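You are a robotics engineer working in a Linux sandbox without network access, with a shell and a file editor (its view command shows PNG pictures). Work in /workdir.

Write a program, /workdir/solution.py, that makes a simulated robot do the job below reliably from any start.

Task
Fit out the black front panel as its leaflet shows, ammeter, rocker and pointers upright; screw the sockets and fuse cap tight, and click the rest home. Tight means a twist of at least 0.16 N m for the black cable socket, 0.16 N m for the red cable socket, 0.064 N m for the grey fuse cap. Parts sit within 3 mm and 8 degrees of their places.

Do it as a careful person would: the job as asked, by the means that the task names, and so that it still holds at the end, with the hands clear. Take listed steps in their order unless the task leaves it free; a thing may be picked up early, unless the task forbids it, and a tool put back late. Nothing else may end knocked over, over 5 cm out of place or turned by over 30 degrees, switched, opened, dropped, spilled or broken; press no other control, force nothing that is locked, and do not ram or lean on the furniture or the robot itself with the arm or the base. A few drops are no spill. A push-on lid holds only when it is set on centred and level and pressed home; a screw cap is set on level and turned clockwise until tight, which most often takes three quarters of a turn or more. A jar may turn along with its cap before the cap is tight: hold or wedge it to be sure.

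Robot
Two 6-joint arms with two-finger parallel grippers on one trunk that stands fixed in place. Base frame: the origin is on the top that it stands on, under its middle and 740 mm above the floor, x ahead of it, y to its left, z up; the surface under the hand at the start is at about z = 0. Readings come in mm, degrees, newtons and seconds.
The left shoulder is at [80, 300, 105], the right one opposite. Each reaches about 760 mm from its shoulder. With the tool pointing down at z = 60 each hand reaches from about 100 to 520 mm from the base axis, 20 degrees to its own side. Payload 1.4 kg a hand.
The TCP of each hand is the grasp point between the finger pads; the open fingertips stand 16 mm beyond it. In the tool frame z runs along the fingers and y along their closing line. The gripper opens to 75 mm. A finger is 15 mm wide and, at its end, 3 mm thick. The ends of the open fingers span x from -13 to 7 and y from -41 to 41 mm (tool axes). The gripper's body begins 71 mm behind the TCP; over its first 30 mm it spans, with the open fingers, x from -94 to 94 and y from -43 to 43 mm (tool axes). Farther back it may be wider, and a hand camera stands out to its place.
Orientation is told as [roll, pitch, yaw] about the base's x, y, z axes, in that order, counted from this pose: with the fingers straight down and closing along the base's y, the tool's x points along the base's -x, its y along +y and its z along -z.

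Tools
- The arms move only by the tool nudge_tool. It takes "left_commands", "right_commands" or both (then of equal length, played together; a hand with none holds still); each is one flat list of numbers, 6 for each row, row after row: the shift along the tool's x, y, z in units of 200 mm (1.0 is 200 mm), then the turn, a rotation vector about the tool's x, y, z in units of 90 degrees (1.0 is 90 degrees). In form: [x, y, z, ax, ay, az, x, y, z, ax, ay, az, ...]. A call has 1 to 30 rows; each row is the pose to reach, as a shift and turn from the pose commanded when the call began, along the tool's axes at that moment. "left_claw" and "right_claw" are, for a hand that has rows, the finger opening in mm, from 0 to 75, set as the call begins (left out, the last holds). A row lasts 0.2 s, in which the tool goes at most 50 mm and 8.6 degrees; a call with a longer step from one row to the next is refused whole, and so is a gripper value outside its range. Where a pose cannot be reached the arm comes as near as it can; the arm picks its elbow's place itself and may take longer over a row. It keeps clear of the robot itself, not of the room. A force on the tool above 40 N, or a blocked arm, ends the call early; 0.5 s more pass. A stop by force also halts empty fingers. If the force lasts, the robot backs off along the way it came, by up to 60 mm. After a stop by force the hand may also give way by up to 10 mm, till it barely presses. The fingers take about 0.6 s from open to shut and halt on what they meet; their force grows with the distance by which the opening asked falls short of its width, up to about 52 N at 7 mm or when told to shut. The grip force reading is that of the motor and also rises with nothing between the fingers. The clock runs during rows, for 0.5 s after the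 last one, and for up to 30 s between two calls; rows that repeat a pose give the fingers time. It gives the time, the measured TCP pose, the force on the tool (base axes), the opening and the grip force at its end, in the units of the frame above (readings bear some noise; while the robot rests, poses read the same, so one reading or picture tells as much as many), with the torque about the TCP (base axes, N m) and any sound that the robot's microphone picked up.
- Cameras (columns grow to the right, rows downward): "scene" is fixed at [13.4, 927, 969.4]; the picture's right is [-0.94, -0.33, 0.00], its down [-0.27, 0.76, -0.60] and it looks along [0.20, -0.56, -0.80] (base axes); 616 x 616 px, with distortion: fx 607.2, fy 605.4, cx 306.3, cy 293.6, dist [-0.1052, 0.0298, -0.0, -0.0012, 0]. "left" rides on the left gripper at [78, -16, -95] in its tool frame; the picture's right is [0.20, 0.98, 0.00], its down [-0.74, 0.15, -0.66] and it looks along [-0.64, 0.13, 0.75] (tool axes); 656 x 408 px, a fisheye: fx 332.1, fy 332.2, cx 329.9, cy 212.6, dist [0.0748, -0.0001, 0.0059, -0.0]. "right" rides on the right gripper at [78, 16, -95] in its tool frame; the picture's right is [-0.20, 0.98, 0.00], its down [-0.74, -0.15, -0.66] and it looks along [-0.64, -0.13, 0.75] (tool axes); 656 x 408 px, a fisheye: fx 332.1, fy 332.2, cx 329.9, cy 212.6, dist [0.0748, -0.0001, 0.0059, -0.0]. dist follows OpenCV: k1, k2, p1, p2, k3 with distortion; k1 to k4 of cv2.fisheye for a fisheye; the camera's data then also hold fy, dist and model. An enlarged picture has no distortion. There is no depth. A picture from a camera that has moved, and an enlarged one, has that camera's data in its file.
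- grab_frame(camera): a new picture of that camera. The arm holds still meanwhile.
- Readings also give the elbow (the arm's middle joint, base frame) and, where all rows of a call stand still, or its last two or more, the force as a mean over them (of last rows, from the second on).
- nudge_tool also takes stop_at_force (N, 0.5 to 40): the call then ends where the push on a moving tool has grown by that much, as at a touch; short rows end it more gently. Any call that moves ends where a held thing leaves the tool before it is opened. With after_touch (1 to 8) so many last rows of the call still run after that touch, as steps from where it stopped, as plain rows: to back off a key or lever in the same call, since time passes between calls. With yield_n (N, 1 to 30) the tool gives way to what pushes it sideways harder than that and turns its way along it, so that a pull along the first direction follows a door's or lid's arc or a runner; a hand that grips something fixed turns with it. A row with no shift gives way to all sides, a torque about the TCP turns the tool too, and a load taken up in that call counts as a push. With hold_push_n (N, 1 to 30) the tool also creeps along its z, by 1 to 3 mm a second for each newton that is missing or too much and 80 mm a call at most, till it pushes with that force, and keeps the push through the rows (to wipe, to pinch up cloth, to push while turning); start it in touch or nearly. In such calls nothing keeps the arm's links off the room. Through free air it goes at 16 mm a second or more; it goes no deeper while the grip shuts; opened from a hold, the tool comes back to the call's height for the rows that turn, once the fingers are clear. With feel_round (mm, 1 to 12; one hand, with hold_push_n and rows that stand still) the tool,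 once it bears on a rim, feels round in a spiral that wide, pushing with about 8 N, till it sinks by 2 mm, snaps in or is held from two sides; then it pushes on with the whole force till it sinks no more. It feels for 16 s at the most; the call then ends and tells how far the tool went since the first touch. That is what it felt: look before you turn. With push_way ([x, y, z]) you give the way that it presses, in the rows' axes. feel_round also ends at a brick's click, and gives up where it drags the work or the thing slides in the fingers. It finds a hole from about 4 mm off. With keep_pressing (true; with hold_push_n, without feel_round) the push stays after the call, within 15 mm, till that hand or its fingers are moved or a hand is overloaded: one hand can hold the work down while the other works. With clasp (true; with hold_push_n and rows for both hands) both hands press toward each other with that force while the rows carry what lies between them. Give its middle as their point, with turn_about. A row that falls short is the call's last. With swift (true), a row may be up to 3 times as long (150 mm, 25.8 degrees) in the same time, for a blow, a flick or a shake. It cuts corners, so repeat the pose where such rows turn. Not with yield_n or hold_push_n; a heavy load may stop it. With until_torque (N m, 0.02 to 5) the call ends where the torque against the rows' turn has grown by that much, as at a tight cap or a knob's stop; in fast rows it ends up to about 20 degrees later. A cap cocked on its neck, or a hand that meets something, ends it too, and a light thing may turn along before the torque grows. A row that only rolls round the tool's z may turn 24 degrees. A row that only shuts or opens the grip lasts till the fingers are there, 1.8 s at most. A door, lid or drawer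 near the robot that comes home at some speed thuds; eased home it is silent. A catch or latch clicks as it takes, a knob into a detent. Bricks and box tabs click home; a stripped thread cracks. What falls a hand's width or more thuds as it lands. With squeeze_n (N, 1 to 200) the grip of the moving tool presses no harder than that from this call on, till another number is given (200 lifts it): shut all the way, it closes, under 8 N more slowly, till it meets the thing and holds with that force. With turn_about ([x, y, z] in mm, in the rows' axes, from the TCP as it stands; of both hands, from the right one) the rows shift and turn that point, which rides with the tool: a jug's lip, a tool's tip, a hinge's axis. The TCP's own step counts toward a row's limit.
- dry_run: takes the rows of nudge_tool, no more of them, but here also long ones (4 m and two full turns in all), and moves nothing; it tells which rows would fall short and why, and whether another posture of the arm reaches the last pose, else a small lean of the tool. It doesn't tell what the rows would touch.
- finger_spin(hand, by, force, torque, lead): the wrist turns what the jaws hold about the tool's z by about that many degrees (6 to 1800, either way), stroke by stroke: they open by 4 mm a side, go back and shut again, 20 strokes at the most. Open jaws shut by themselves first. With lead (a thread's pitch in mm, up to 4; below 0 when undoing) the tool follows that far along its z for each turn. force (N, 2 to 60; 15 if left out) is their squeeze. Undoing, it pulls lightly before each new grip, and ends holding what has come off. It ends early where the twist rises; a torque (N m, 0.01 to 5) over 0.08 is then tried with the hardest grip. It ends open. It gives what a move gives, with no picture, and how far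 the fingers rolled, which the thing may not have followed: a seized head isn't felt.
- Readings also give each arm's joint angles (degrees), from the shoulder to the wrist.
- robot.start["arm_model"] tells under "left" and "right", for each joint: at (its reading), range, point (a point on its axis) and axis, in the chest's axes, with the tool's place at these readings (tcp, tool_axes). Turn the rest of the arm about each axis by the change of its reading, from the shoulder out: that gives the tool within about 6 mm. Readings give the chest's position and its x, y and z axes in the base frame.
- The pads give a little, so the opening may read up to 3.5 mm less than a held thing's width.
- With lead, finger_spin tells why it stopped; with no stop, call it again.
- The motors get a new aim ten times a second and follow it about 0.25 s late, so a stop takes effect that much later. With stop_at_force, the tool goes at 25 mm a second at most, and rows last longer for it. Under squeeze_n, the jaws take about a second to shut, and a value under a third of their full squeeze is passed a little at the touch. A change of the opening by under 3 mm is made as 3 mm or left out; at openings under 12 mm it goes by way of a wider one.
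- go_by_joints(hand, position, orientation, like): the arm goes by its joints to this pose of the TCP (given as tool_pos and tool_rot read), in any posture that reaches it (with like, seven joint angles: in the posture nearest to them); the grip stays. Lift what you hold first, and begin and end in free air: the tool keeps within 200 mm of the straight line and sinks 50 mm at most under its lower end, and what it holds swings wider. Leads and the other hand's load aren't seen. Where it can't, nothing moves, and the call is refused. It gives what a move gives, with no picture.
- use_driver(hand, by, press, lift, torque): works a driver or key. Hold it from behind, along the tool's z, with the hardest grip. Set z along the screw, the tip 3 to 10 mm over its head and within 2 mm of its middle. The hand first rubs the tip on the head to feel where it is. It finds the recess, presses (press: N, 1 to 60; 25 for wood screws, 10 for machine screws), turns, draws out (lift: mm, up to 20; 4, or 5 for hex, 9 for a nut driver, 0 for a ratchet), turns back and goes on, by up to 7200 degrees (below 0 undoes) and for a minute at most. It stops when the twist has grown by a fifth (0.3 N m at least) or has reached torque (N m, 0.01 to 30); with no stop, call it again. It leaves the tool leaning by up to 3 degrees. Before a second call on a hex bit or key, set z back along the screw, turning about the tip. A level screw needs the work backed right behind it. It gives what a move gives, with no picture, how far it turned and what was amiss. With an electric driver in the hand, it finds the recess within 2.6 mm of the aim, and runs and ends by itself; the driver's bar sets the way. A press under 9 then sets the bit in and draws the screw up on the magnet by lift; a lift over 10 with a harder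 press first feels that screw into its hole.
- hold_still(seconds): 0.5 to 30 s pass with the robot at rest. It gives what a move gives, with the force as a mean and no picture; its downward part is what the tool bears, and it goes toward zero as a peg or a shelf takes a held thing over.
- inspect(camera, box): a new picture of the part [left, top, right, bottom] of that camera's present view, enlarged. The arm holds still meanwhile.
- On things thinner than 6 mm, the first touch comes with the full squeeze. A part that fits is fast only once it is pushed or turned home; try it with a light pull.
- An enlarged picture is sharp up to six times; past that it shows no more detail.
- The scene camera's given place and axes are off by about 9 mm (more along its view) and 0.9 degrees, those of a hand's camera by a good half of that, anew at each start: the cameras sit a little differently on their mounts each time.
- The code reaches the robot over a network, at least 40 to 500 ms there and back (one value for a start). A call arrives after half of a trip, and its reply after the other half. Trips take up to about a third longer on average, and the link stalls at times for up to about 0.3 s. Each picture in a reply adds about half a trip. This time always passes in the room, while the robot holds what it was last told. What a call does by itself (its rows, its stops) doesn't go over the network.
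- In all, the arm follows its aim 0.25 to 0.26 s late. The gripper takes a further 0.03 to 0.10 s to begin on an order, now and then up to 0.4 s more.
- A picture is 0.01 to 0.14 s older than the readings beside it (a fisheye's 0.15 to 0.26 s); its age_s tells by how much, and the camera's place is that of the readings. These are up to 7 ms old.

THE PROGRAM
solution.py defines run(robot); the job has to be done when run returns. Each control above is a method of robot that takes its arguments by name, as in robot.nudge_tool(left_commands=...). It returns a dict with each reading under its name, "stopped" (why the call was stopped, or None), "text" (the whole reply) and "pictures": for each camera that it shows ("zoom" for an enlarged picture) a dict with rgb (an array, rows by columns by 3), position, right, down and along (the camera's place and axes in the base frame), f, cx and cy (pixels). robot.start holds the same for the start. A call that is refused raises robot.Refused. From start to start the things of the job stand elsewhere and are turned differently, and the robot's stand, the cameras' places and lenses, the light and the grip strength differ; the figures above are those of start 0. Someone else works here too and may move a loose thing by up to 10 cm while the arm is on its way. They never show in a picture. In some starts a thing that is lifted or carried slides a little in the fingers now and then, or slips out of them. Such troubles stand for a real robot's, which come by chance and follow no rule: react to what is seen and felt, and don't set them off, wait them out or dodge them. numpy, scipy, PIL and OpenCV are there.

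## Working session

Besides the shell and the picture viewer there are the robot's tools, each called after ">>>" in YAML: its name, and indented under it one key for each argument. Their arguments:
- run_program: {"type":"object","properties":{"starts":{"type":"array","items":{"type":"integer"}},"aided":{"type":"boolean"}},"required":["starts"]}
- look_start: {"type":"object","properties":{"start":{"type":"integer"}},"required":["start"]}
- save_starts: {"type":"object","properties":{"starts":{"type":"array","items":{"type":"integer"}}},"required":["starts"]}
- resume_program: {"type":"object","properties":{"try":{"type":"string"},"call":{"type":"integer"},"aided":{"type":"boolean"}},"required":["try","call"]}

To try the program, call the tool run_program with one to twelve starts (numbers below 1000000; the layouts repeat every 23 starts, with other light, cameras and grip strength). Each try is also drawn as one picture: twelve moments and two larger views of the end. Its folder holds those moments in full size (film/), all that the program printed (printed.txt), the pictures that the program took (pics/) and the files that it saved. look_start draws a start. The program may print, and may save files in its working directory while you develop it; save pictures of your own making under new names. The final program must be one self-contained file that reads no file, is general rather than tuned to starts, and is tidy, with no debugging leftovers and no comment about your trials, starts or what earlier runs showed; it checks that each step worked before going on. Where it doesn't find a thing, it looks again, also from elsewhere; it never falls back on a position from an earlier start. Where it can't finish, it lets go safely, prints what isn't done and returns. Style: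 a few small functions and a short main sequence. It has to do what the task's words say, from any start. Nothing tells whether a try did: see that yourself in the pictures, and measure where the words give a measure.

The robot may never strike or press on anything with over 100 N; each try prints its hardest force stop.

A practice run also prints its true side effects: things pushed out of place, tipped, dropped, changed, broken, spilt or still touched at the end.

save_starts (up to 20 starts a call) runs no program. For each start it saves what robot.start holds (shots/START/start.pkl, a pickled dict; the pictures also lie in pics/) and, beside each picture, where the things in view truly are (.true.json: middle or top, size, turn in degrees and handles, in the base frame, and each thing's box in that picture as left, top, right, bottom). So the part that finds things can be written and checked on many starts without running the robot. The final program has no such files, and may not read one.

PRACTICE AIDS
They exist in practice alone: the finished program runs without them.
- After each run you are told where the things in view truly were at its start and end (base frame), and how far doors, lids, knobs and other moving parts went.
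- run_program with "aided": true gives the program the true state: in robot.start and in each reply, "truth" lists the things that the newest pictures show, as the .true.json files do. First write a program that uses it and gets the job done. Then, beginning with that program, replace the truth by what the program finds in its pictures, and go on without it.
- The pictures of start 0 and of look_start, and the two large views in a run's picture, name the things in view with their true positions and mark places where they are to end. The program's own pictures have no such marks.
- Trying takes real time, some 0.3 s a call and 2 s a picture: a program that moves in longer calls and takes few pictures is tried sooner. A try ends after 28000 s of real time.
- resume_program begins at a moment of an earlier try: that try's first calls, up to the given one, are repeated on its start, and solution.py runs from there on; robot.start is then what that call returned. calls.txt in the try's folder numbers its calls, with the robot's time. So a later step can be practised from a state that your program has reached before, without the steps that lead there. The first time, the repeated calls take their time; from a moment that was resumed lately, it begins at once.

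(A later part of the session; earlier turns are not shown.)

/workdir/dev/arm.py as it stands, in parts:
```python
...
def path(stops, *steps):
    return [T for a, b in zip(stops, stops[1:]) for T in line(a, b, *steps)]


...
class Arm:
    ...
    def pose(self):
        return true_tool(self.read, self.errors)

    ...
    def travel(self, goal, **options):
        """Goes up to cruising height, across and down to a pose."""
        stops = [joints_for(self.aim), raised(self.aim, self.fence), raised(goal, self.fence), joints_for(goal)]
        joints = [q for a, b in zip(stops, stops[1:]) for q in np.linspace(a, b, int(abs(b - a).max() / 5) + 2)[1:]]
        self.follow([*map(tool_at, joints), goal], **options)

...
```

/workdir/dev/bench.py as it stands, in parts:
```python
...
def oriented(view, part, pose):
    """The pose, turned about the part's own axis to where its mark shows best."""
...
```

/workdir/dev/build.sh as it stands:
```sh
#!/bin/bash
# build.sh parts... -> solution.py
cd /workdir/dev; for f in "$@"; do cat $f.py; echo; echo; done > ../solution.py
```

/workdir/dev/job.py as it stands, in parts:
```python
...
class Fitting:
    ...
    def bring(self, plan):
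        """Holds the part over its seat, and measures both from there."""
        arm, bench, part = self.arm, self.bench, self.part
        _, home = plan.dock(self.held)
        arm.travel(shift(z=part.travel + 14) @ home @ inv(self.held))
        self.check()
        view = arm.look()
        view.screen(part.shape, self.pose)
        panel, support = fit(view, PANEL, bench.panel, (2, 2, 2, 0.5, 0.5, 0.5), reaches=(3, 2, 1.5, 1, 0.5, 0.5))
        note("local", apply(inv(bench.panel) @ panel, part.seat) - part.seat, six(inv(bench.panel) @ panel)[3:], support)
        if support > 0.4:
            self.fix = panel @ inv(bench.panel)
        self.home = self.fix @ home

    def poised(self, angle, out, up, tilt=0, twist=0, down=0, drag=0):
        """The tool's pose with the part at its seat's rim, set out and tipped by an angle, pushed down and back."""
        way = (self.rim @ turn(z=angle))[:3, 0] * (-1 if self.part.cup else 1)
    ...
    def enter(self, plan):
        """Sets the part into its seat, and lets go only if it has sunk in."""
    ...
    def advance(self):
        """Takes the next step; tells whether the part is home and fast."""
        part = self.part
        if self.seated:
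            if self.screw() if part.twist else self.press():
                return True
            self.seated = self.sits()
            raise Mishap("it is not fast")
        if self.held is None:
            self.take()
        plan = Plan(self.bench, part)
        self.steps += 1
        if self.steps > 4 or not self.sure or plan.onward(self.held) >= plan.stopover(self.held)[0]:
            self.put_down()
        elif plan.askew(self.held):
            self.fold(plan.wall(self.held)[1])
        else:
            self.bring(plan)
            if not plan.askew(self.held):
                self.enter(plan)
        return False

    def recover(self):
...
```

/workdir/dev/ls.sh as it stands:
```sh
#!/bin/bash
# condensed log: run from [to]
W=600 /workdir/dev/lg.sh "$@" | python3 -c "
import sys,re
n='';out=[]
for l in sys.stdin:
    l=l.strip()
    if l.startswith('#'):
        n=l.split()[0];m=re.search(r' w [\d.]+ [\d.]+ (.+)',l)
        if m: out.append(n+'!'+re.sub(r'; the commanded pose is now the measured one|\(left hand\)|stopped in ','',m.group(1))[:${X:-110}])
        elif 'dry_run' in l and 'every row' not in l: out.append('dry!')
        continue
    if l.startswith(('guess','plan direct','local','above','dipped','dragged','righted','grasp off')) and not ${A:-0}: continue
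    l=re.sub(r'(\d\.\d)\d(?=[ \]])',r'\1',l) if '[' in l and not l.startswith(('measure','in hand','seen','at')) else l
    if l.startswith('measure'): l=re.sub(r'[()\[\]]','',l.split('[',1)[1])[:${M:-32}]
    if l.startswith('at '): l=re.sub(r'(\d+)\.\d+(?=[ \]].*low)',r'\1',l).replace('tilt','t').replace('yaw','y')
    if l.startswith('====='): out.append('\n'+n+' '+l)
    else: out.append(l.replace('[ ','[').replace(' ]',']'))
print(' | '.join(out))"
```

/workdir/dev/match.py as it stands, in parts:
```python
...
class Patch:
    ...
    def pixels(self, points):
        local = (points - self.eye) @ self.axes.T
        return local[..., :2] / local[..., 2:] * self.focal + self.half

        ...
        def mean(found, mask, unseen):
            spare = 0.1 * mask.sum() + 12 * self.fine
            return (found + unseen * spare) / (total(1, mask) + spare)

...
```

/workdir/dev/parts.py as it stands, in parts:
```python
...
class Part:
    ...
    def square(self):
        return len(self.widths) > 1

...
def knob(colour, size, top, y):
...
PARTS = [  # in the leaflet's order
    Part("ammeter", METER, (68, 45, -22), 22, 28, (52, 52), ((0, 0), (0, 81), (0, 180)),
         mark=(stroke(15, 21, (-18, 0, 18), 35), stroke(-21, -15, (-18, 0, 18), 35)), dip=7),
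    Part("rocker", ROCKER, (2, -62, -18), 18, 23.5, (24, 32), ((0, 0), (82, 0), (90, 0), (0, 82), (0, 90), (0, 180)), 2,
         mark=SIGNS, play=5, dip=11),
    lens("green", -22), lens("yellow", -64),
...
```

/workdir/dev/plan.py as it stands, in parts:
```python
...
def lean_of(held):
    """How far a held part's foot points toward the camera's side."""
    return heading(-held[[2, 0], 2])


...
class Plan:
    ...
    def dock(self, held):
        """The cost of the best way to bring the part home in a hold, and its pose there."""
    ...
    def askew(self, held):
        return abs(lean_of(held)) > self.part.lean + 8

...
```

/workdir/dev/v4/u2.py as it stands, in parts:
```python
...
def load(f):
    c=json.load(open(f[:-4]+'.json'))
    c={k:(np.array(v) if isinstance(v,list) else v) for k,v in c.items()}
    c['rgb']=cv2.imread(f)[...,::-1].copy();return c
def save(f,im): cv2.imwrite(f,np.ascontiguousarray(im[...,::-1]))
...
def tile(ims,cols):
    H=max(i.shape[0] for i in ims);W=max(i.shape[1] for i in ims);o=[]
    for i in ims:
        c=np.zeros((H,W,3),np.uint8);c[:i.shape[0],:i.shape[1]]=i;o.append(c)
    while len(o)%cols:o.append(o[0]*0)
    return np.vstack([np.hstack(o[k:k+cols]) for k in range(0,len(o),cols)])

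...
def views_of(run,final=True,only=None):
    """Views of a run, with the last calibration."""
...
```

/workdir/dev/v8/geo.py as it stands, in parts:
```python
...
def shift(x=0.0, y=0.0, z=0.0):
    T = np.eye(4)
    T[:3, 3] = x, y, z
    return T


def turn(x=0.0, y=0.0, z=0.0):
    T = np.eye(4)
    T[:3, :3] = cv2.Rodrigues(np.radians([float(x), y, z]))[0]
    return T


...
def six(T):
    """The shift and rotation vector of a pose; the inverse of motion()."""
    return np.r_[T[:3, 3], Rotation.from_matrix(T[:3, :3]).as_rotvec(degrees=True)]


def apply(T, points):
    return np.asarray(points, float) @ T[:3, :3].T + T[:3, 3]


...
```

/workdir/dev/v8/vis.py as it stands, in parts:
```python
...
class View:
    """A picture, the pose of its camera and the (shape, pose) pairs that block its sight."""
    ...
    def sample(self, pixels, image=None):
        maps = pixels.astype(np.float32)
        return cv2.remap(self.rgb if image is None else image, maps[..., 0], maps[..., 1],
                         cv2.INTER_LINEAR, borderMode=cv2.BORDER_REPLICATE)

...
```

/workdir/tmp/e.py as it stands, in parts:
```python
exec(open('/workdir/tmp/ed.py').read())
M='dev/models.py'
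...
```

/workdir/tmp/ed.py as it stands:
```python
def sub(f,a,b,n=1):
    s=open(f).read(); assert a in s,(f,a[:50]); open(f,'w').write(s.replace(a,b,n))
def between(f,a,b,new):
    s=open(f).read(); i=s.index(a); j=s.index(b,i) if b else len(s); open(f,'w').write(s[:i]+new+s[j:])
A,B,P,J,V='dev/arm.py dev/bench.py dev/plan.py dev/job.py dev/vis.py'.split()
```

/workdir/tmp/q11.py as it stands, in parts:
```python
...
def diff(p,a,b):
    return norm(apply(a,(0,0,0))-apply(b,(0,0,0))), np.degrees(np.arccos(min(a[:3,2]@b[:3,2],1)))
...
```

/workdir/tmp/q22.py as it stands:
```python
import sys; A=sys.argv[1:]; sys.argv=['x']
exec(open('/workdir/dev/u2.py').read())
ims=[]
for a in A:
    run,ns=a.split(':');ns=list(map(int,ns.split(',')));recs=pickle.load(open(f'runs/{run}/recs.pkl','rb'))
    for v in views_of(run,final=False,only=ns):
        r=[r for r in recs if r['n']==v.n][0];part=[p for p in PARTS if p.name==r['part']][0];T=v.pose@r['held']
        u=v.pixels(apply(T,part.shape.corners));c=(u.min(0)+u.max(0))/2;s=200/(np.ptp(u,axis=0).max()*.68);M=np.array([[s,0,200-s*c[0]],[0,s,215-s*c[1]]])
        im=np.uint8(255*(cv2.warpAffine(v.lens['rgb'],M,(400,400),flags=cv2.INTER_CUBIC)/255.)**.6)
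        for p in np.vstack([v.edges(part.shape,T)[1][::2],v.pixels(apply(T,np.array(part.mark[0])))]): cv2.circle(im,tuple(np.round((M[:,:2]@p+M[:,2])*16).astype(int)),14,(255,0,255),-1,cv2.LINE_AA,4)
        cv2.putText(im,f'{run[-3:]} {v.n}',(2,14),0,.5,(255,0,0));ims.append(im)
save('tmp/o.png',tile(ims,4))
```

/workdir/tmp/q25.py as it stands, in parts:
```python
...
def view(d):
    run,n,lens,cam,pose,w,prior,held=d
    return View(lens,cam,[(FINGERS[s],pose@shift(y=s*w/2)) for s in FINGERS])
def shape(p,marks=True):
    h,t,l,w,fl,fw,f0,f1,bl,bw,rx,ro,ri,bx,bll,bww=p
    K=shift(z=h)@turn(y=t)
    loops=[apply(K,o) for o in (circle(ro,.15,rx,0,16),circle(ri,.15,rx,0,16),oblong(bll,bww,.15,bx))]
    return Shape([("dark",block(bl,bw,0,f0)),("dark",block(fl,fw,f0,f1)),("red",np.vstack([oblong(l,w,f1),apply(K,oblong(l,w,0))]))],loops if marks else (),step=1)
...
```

```bash
cd /workdir; python3 - <<'E'
exec(open('tmp/ed.py').read())
sub(J,'''        """Holds the part over its seat, and measures both from there."""
        arm, bench, part = self.arm, self.bench, self.part
        _, home = plan.dock(self.held)
        arm.travel(shift(z=part.travel + 14) @ home @ inv(self.held))
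''','''        """Holds the part over its seat and measures both; tells whether its mark shows as it did before."""
        arm, bench, part, held = self.arm, self.bench, self.part, self.held
        _, home = plan.dock(held)
        arm.travel(shift(z=part.travel + 14) @ home @ inv(held))
''')
sub(J,'''        self.home = self.fix @ home

''','''        self.home = self.fix @ home
        return not part.mark or abs(six(inv(held) @ self.held)[5]) < 3

''')
sub(J,'''        else:
            self.bring(plan)
            if not plan.askew(self.held):
                self.enter(plan)
''','''        elif self.bring(plan) and not plan.askew(self.held):
            self.enter(plan)
''')
E
dev/ls.sh 034_start231 "===== blue knob" | cut -c1-1500; python3 tmp/q22.py 034_start231:856,858 032_start15:47,49 027_start7:541,544 2>&1 | tail -1;  dev/build.sh geo kin vis models parts match arm panel bench plan job tail e12
```

```text
 ===== blue knob | blue knob 0.63 blue knob 0.34 bl | at [-117 -252 -38] low 0.58 t 1.0 y 10.1 0.52 | plan 3.3 2.4 lean 0.0 tilt -0.6 pad [-0. -0. 11.] open 37.8 direct | shows 1.0 | confirm [8.3 4.7 0.] [0.0 -0. -1.5] 0.0 0.02 | MISHAP it is not where it was | blue knob 0.01 blue knob 0.01 bl | leaflet [159. 102. -50. 0. 0. 0.] | blue knob 0.61 blue knob 0.34 bl | at [-131 -323 -38] low 0.95 t 1.0 y 12.82 0.52 | plan 3.7 2.7 lean 0.0 tilt -0.1 pad [0. -0. 11.] open 37.6 direct | shows 1.0 | confirm [0.5 0.4 1.0] [0.3 -0. -0.1] 0.6 0.55 | in hand [0.94 0.37 2.56 0.13 0.44 -2.47] 0.58 lean 0.34 pad [-0.91 -0.53 8.84] | in hand [2.04 -2.96 -0.32 -12.84 -6.85 8.81] 0.54 lean -14.2 pad [-1.57 0.65 9.78] | wiggled 150 [-1.4 -0.6 -7.2 -0.8 0.1 -0.4] | sunk 0 [-0.2 -0.9 -11.4 -0.5 0.5 -0.0] | eased 0 [0.2 -0.7 -11.0 -0.2 0.3 -0.0] | touch [-0.2 -0.5 1.3 0.0 0.0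 -0.4] | #875!heard: snap | pressed 20 [-0.4 -0.2 3.6 0.3 0.1 -0.4] | DONE blue knob 1 | seen [-0.23 -0.27 -0.17 -0.3 0.62 0.47] 0.54
```

View /workdir/tmp/o.png

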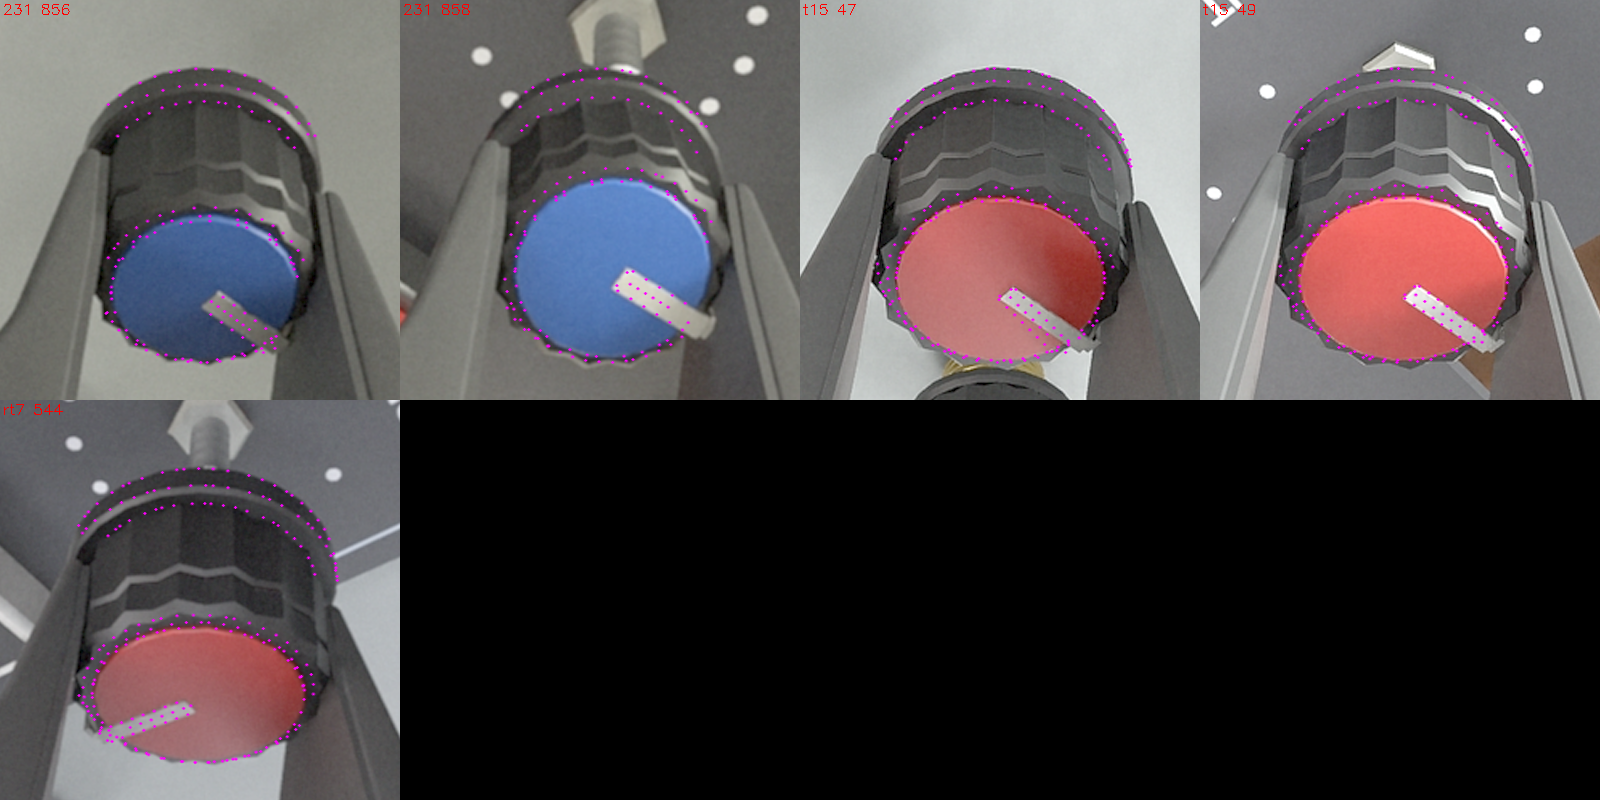

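```bash
cd /workdir; cat > tmp/q31.py <<'E'
import sys; A=sys.argv[1:]; sys.argv=['x']
exec(open('/workdir/dev/u2.py').read())
import os
if not os.path.exists('tmp/knob.pkl'):
    data=[]
    for d in sorted(glob.glob('runs/03[124]_start*')+glob.glob('runs/027_start*')):
        run=d.split('/')[1];recs=pickle.load(open(d+'/recs.pkl','rb'))
        rs={r['n']:r for r in recs if r.get('part') in('red knob','blue knob') and 'held' in r and abs(lean_of(r['held']))<25}
        for v in views_of(run,final=False,only=list(rs)):
            r=rs[v.n];T=v.pose@r['held'];part=[p for p in PARTS if p.name==r['part']][0]
            u=v.pixels(apply(T,part.shape.corners));a=np.maximum(u.min(0).astype(int)-30,0);b=u.max(0).astype(int)+30
            lens=dict(v.lens,rgb=v.lens['rgb'][a[1]:b[1],a[0]:b[0]].copy(),cx=v.lens['cx']-a[0],cy=v.lens['cy']-a[1])
            data.append((run,v.n,r['part'],lens,v.camera,v.pose,r['held']))
    pickle.dump(data,open('tmp/knob.pkl','wb'))
data=pickle.load(open('tmp/knob.pkl','rb'))
old=slant
def new(view,pose,pointer):
    band=np.linspace(pointer[0],pointer[-1]+(1.5,0,0),16)[:,None]+np.outer(np.arange(-3.5,3.6,0.1),(0,1,0))
    def sharpness(angle):
        profile=view.sample(view.pixels(apply(pose@turn(z=angle),band))).mean(0)
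        return np.square(np.diff(profile,axis=0)).sum()
    return max(np.arange(-30,30,.5),key=sharpness)
rng=np.random.default_rng(0);D={};prev=None;ims=[]
for run,n,name,lens,cam,tool,held in data:
    part=[p for p in PARTS if p.name==name][0];v=View(lens,cam);T=tool@held;P=np.array(part.mark[0])
    a=new(v,T,P);D.setdefault('new-old',[]).append(a)
    if abs(a)>2.4:
        print(run,n,name,a)
        g=np.stack(np.meshgrid(np.arange(-4,16,.1),np.arange(6,-6,-.1),21.6),-1)[:,:,0]
        im=np.vstack([np.uint8(v.sample(v.pixels(apply(X,g)))) for X in (T,T@turn(z=a))]);im[[47,73,167,193],::4]=(0,255,0);ims.append(im)
    if prev and prev[0]==run and n-prev[1]<=5:
        for k,f in (('old',0),('new',1)): D.setdefault('repeat '+k,[]).append(six(inv(prev[2]@turn(z=f*prev[3]))@held@turn(z=f*a))[5])
    prev=run,n,held,a
    if n%3==0:
      for sd in (1,2):
        for k,f in (('old',old),('new',new)):
            slant=f;e=np.random.default_rng(n).normal(size=3)*sd
            D.setdefault(f'sd{sd} '+k,[]).append(six(inv(T@turn(z=a))@oriented(v,part,T@shift(*e)))[5])
for k,x in D.items(): print(k,len(x),round(np.median(x),2),np.percentile(np.abs(x),[50,90,97,100]),round(np.mean(np.abs(x)>6),2))
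save('tmp/o.png',tile(ims[:21],7))
E
time python3 tmp/q31.py
```

```text
027_start7 542 red knob -4.0
032_start15 47 red knob 11.0
032_start235 62 red knob 3.0
032_start235 84 red knob 2.5
new-old 355 0.0 [ 0.   0.5  1.  11. ] 0.0
repeat old 89 0.06 [0.31 1.2  2.7  9.34] 0.02
repeat new 89 0.03 [0.32 0.98 1.42 7.32] 0.01
sd1 old 125 -0.08 [ 0.59 11.33 21.14 29.  ] 0.21
sd1 new 125 -0.0 [ 0.   2.   6.5 16.5] 0.04
sd2 old 125 0.01 [  9.    68.06 132.62 174.  ] 0.57
sd2 new 125 -0.0 [  0.5   84.   106.14 179.  ] 0.23
real	0m22.134s
user	0m21.993s
sys	0m0.192s
```

View /workdir/tmp/o.png

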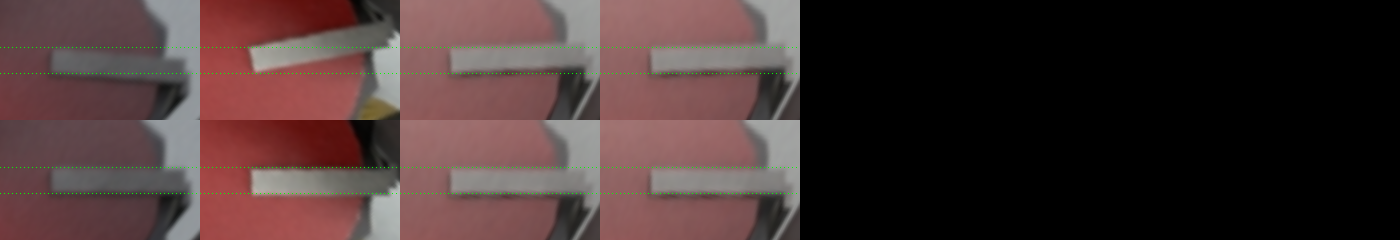

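```bash
cd /workdir; python3 - <<'E'
exec(open('tmp/ed.py').read())
between(B,'def slant(','class Bench','''def slant(view, pose, pointer):
    """The angle from points that should lie along a pointer's line to the line, whose edges add up sharpest there."""
    band = np.linspace(pointer[0], pointer[-1] + (1.5, 0, 0), 16)[:, None] + np.outer(range(-35, 36), (0, 0.1, 0))

    def sharpness(angle):
        profile = view.sample(view.pixels(apply(pose @ turn(z=angle), band))).mean(0)
        return np.square(np.diff(profile, axis=0)).sum()

    return max(np.arange(-30, 30, 0.5), key=sharpness)


''')
E
dev/build.sh geo kin vis models parts match arm panel bench plan job tail e12; python3 -c "import ast;ast.parse(open('solution.py').read())"; cp dev/{head,geo,kin,vis,models,parts,match,arm,panel,bench,plan,job,main}.py dev/v8/
```

```text
(no output)
```

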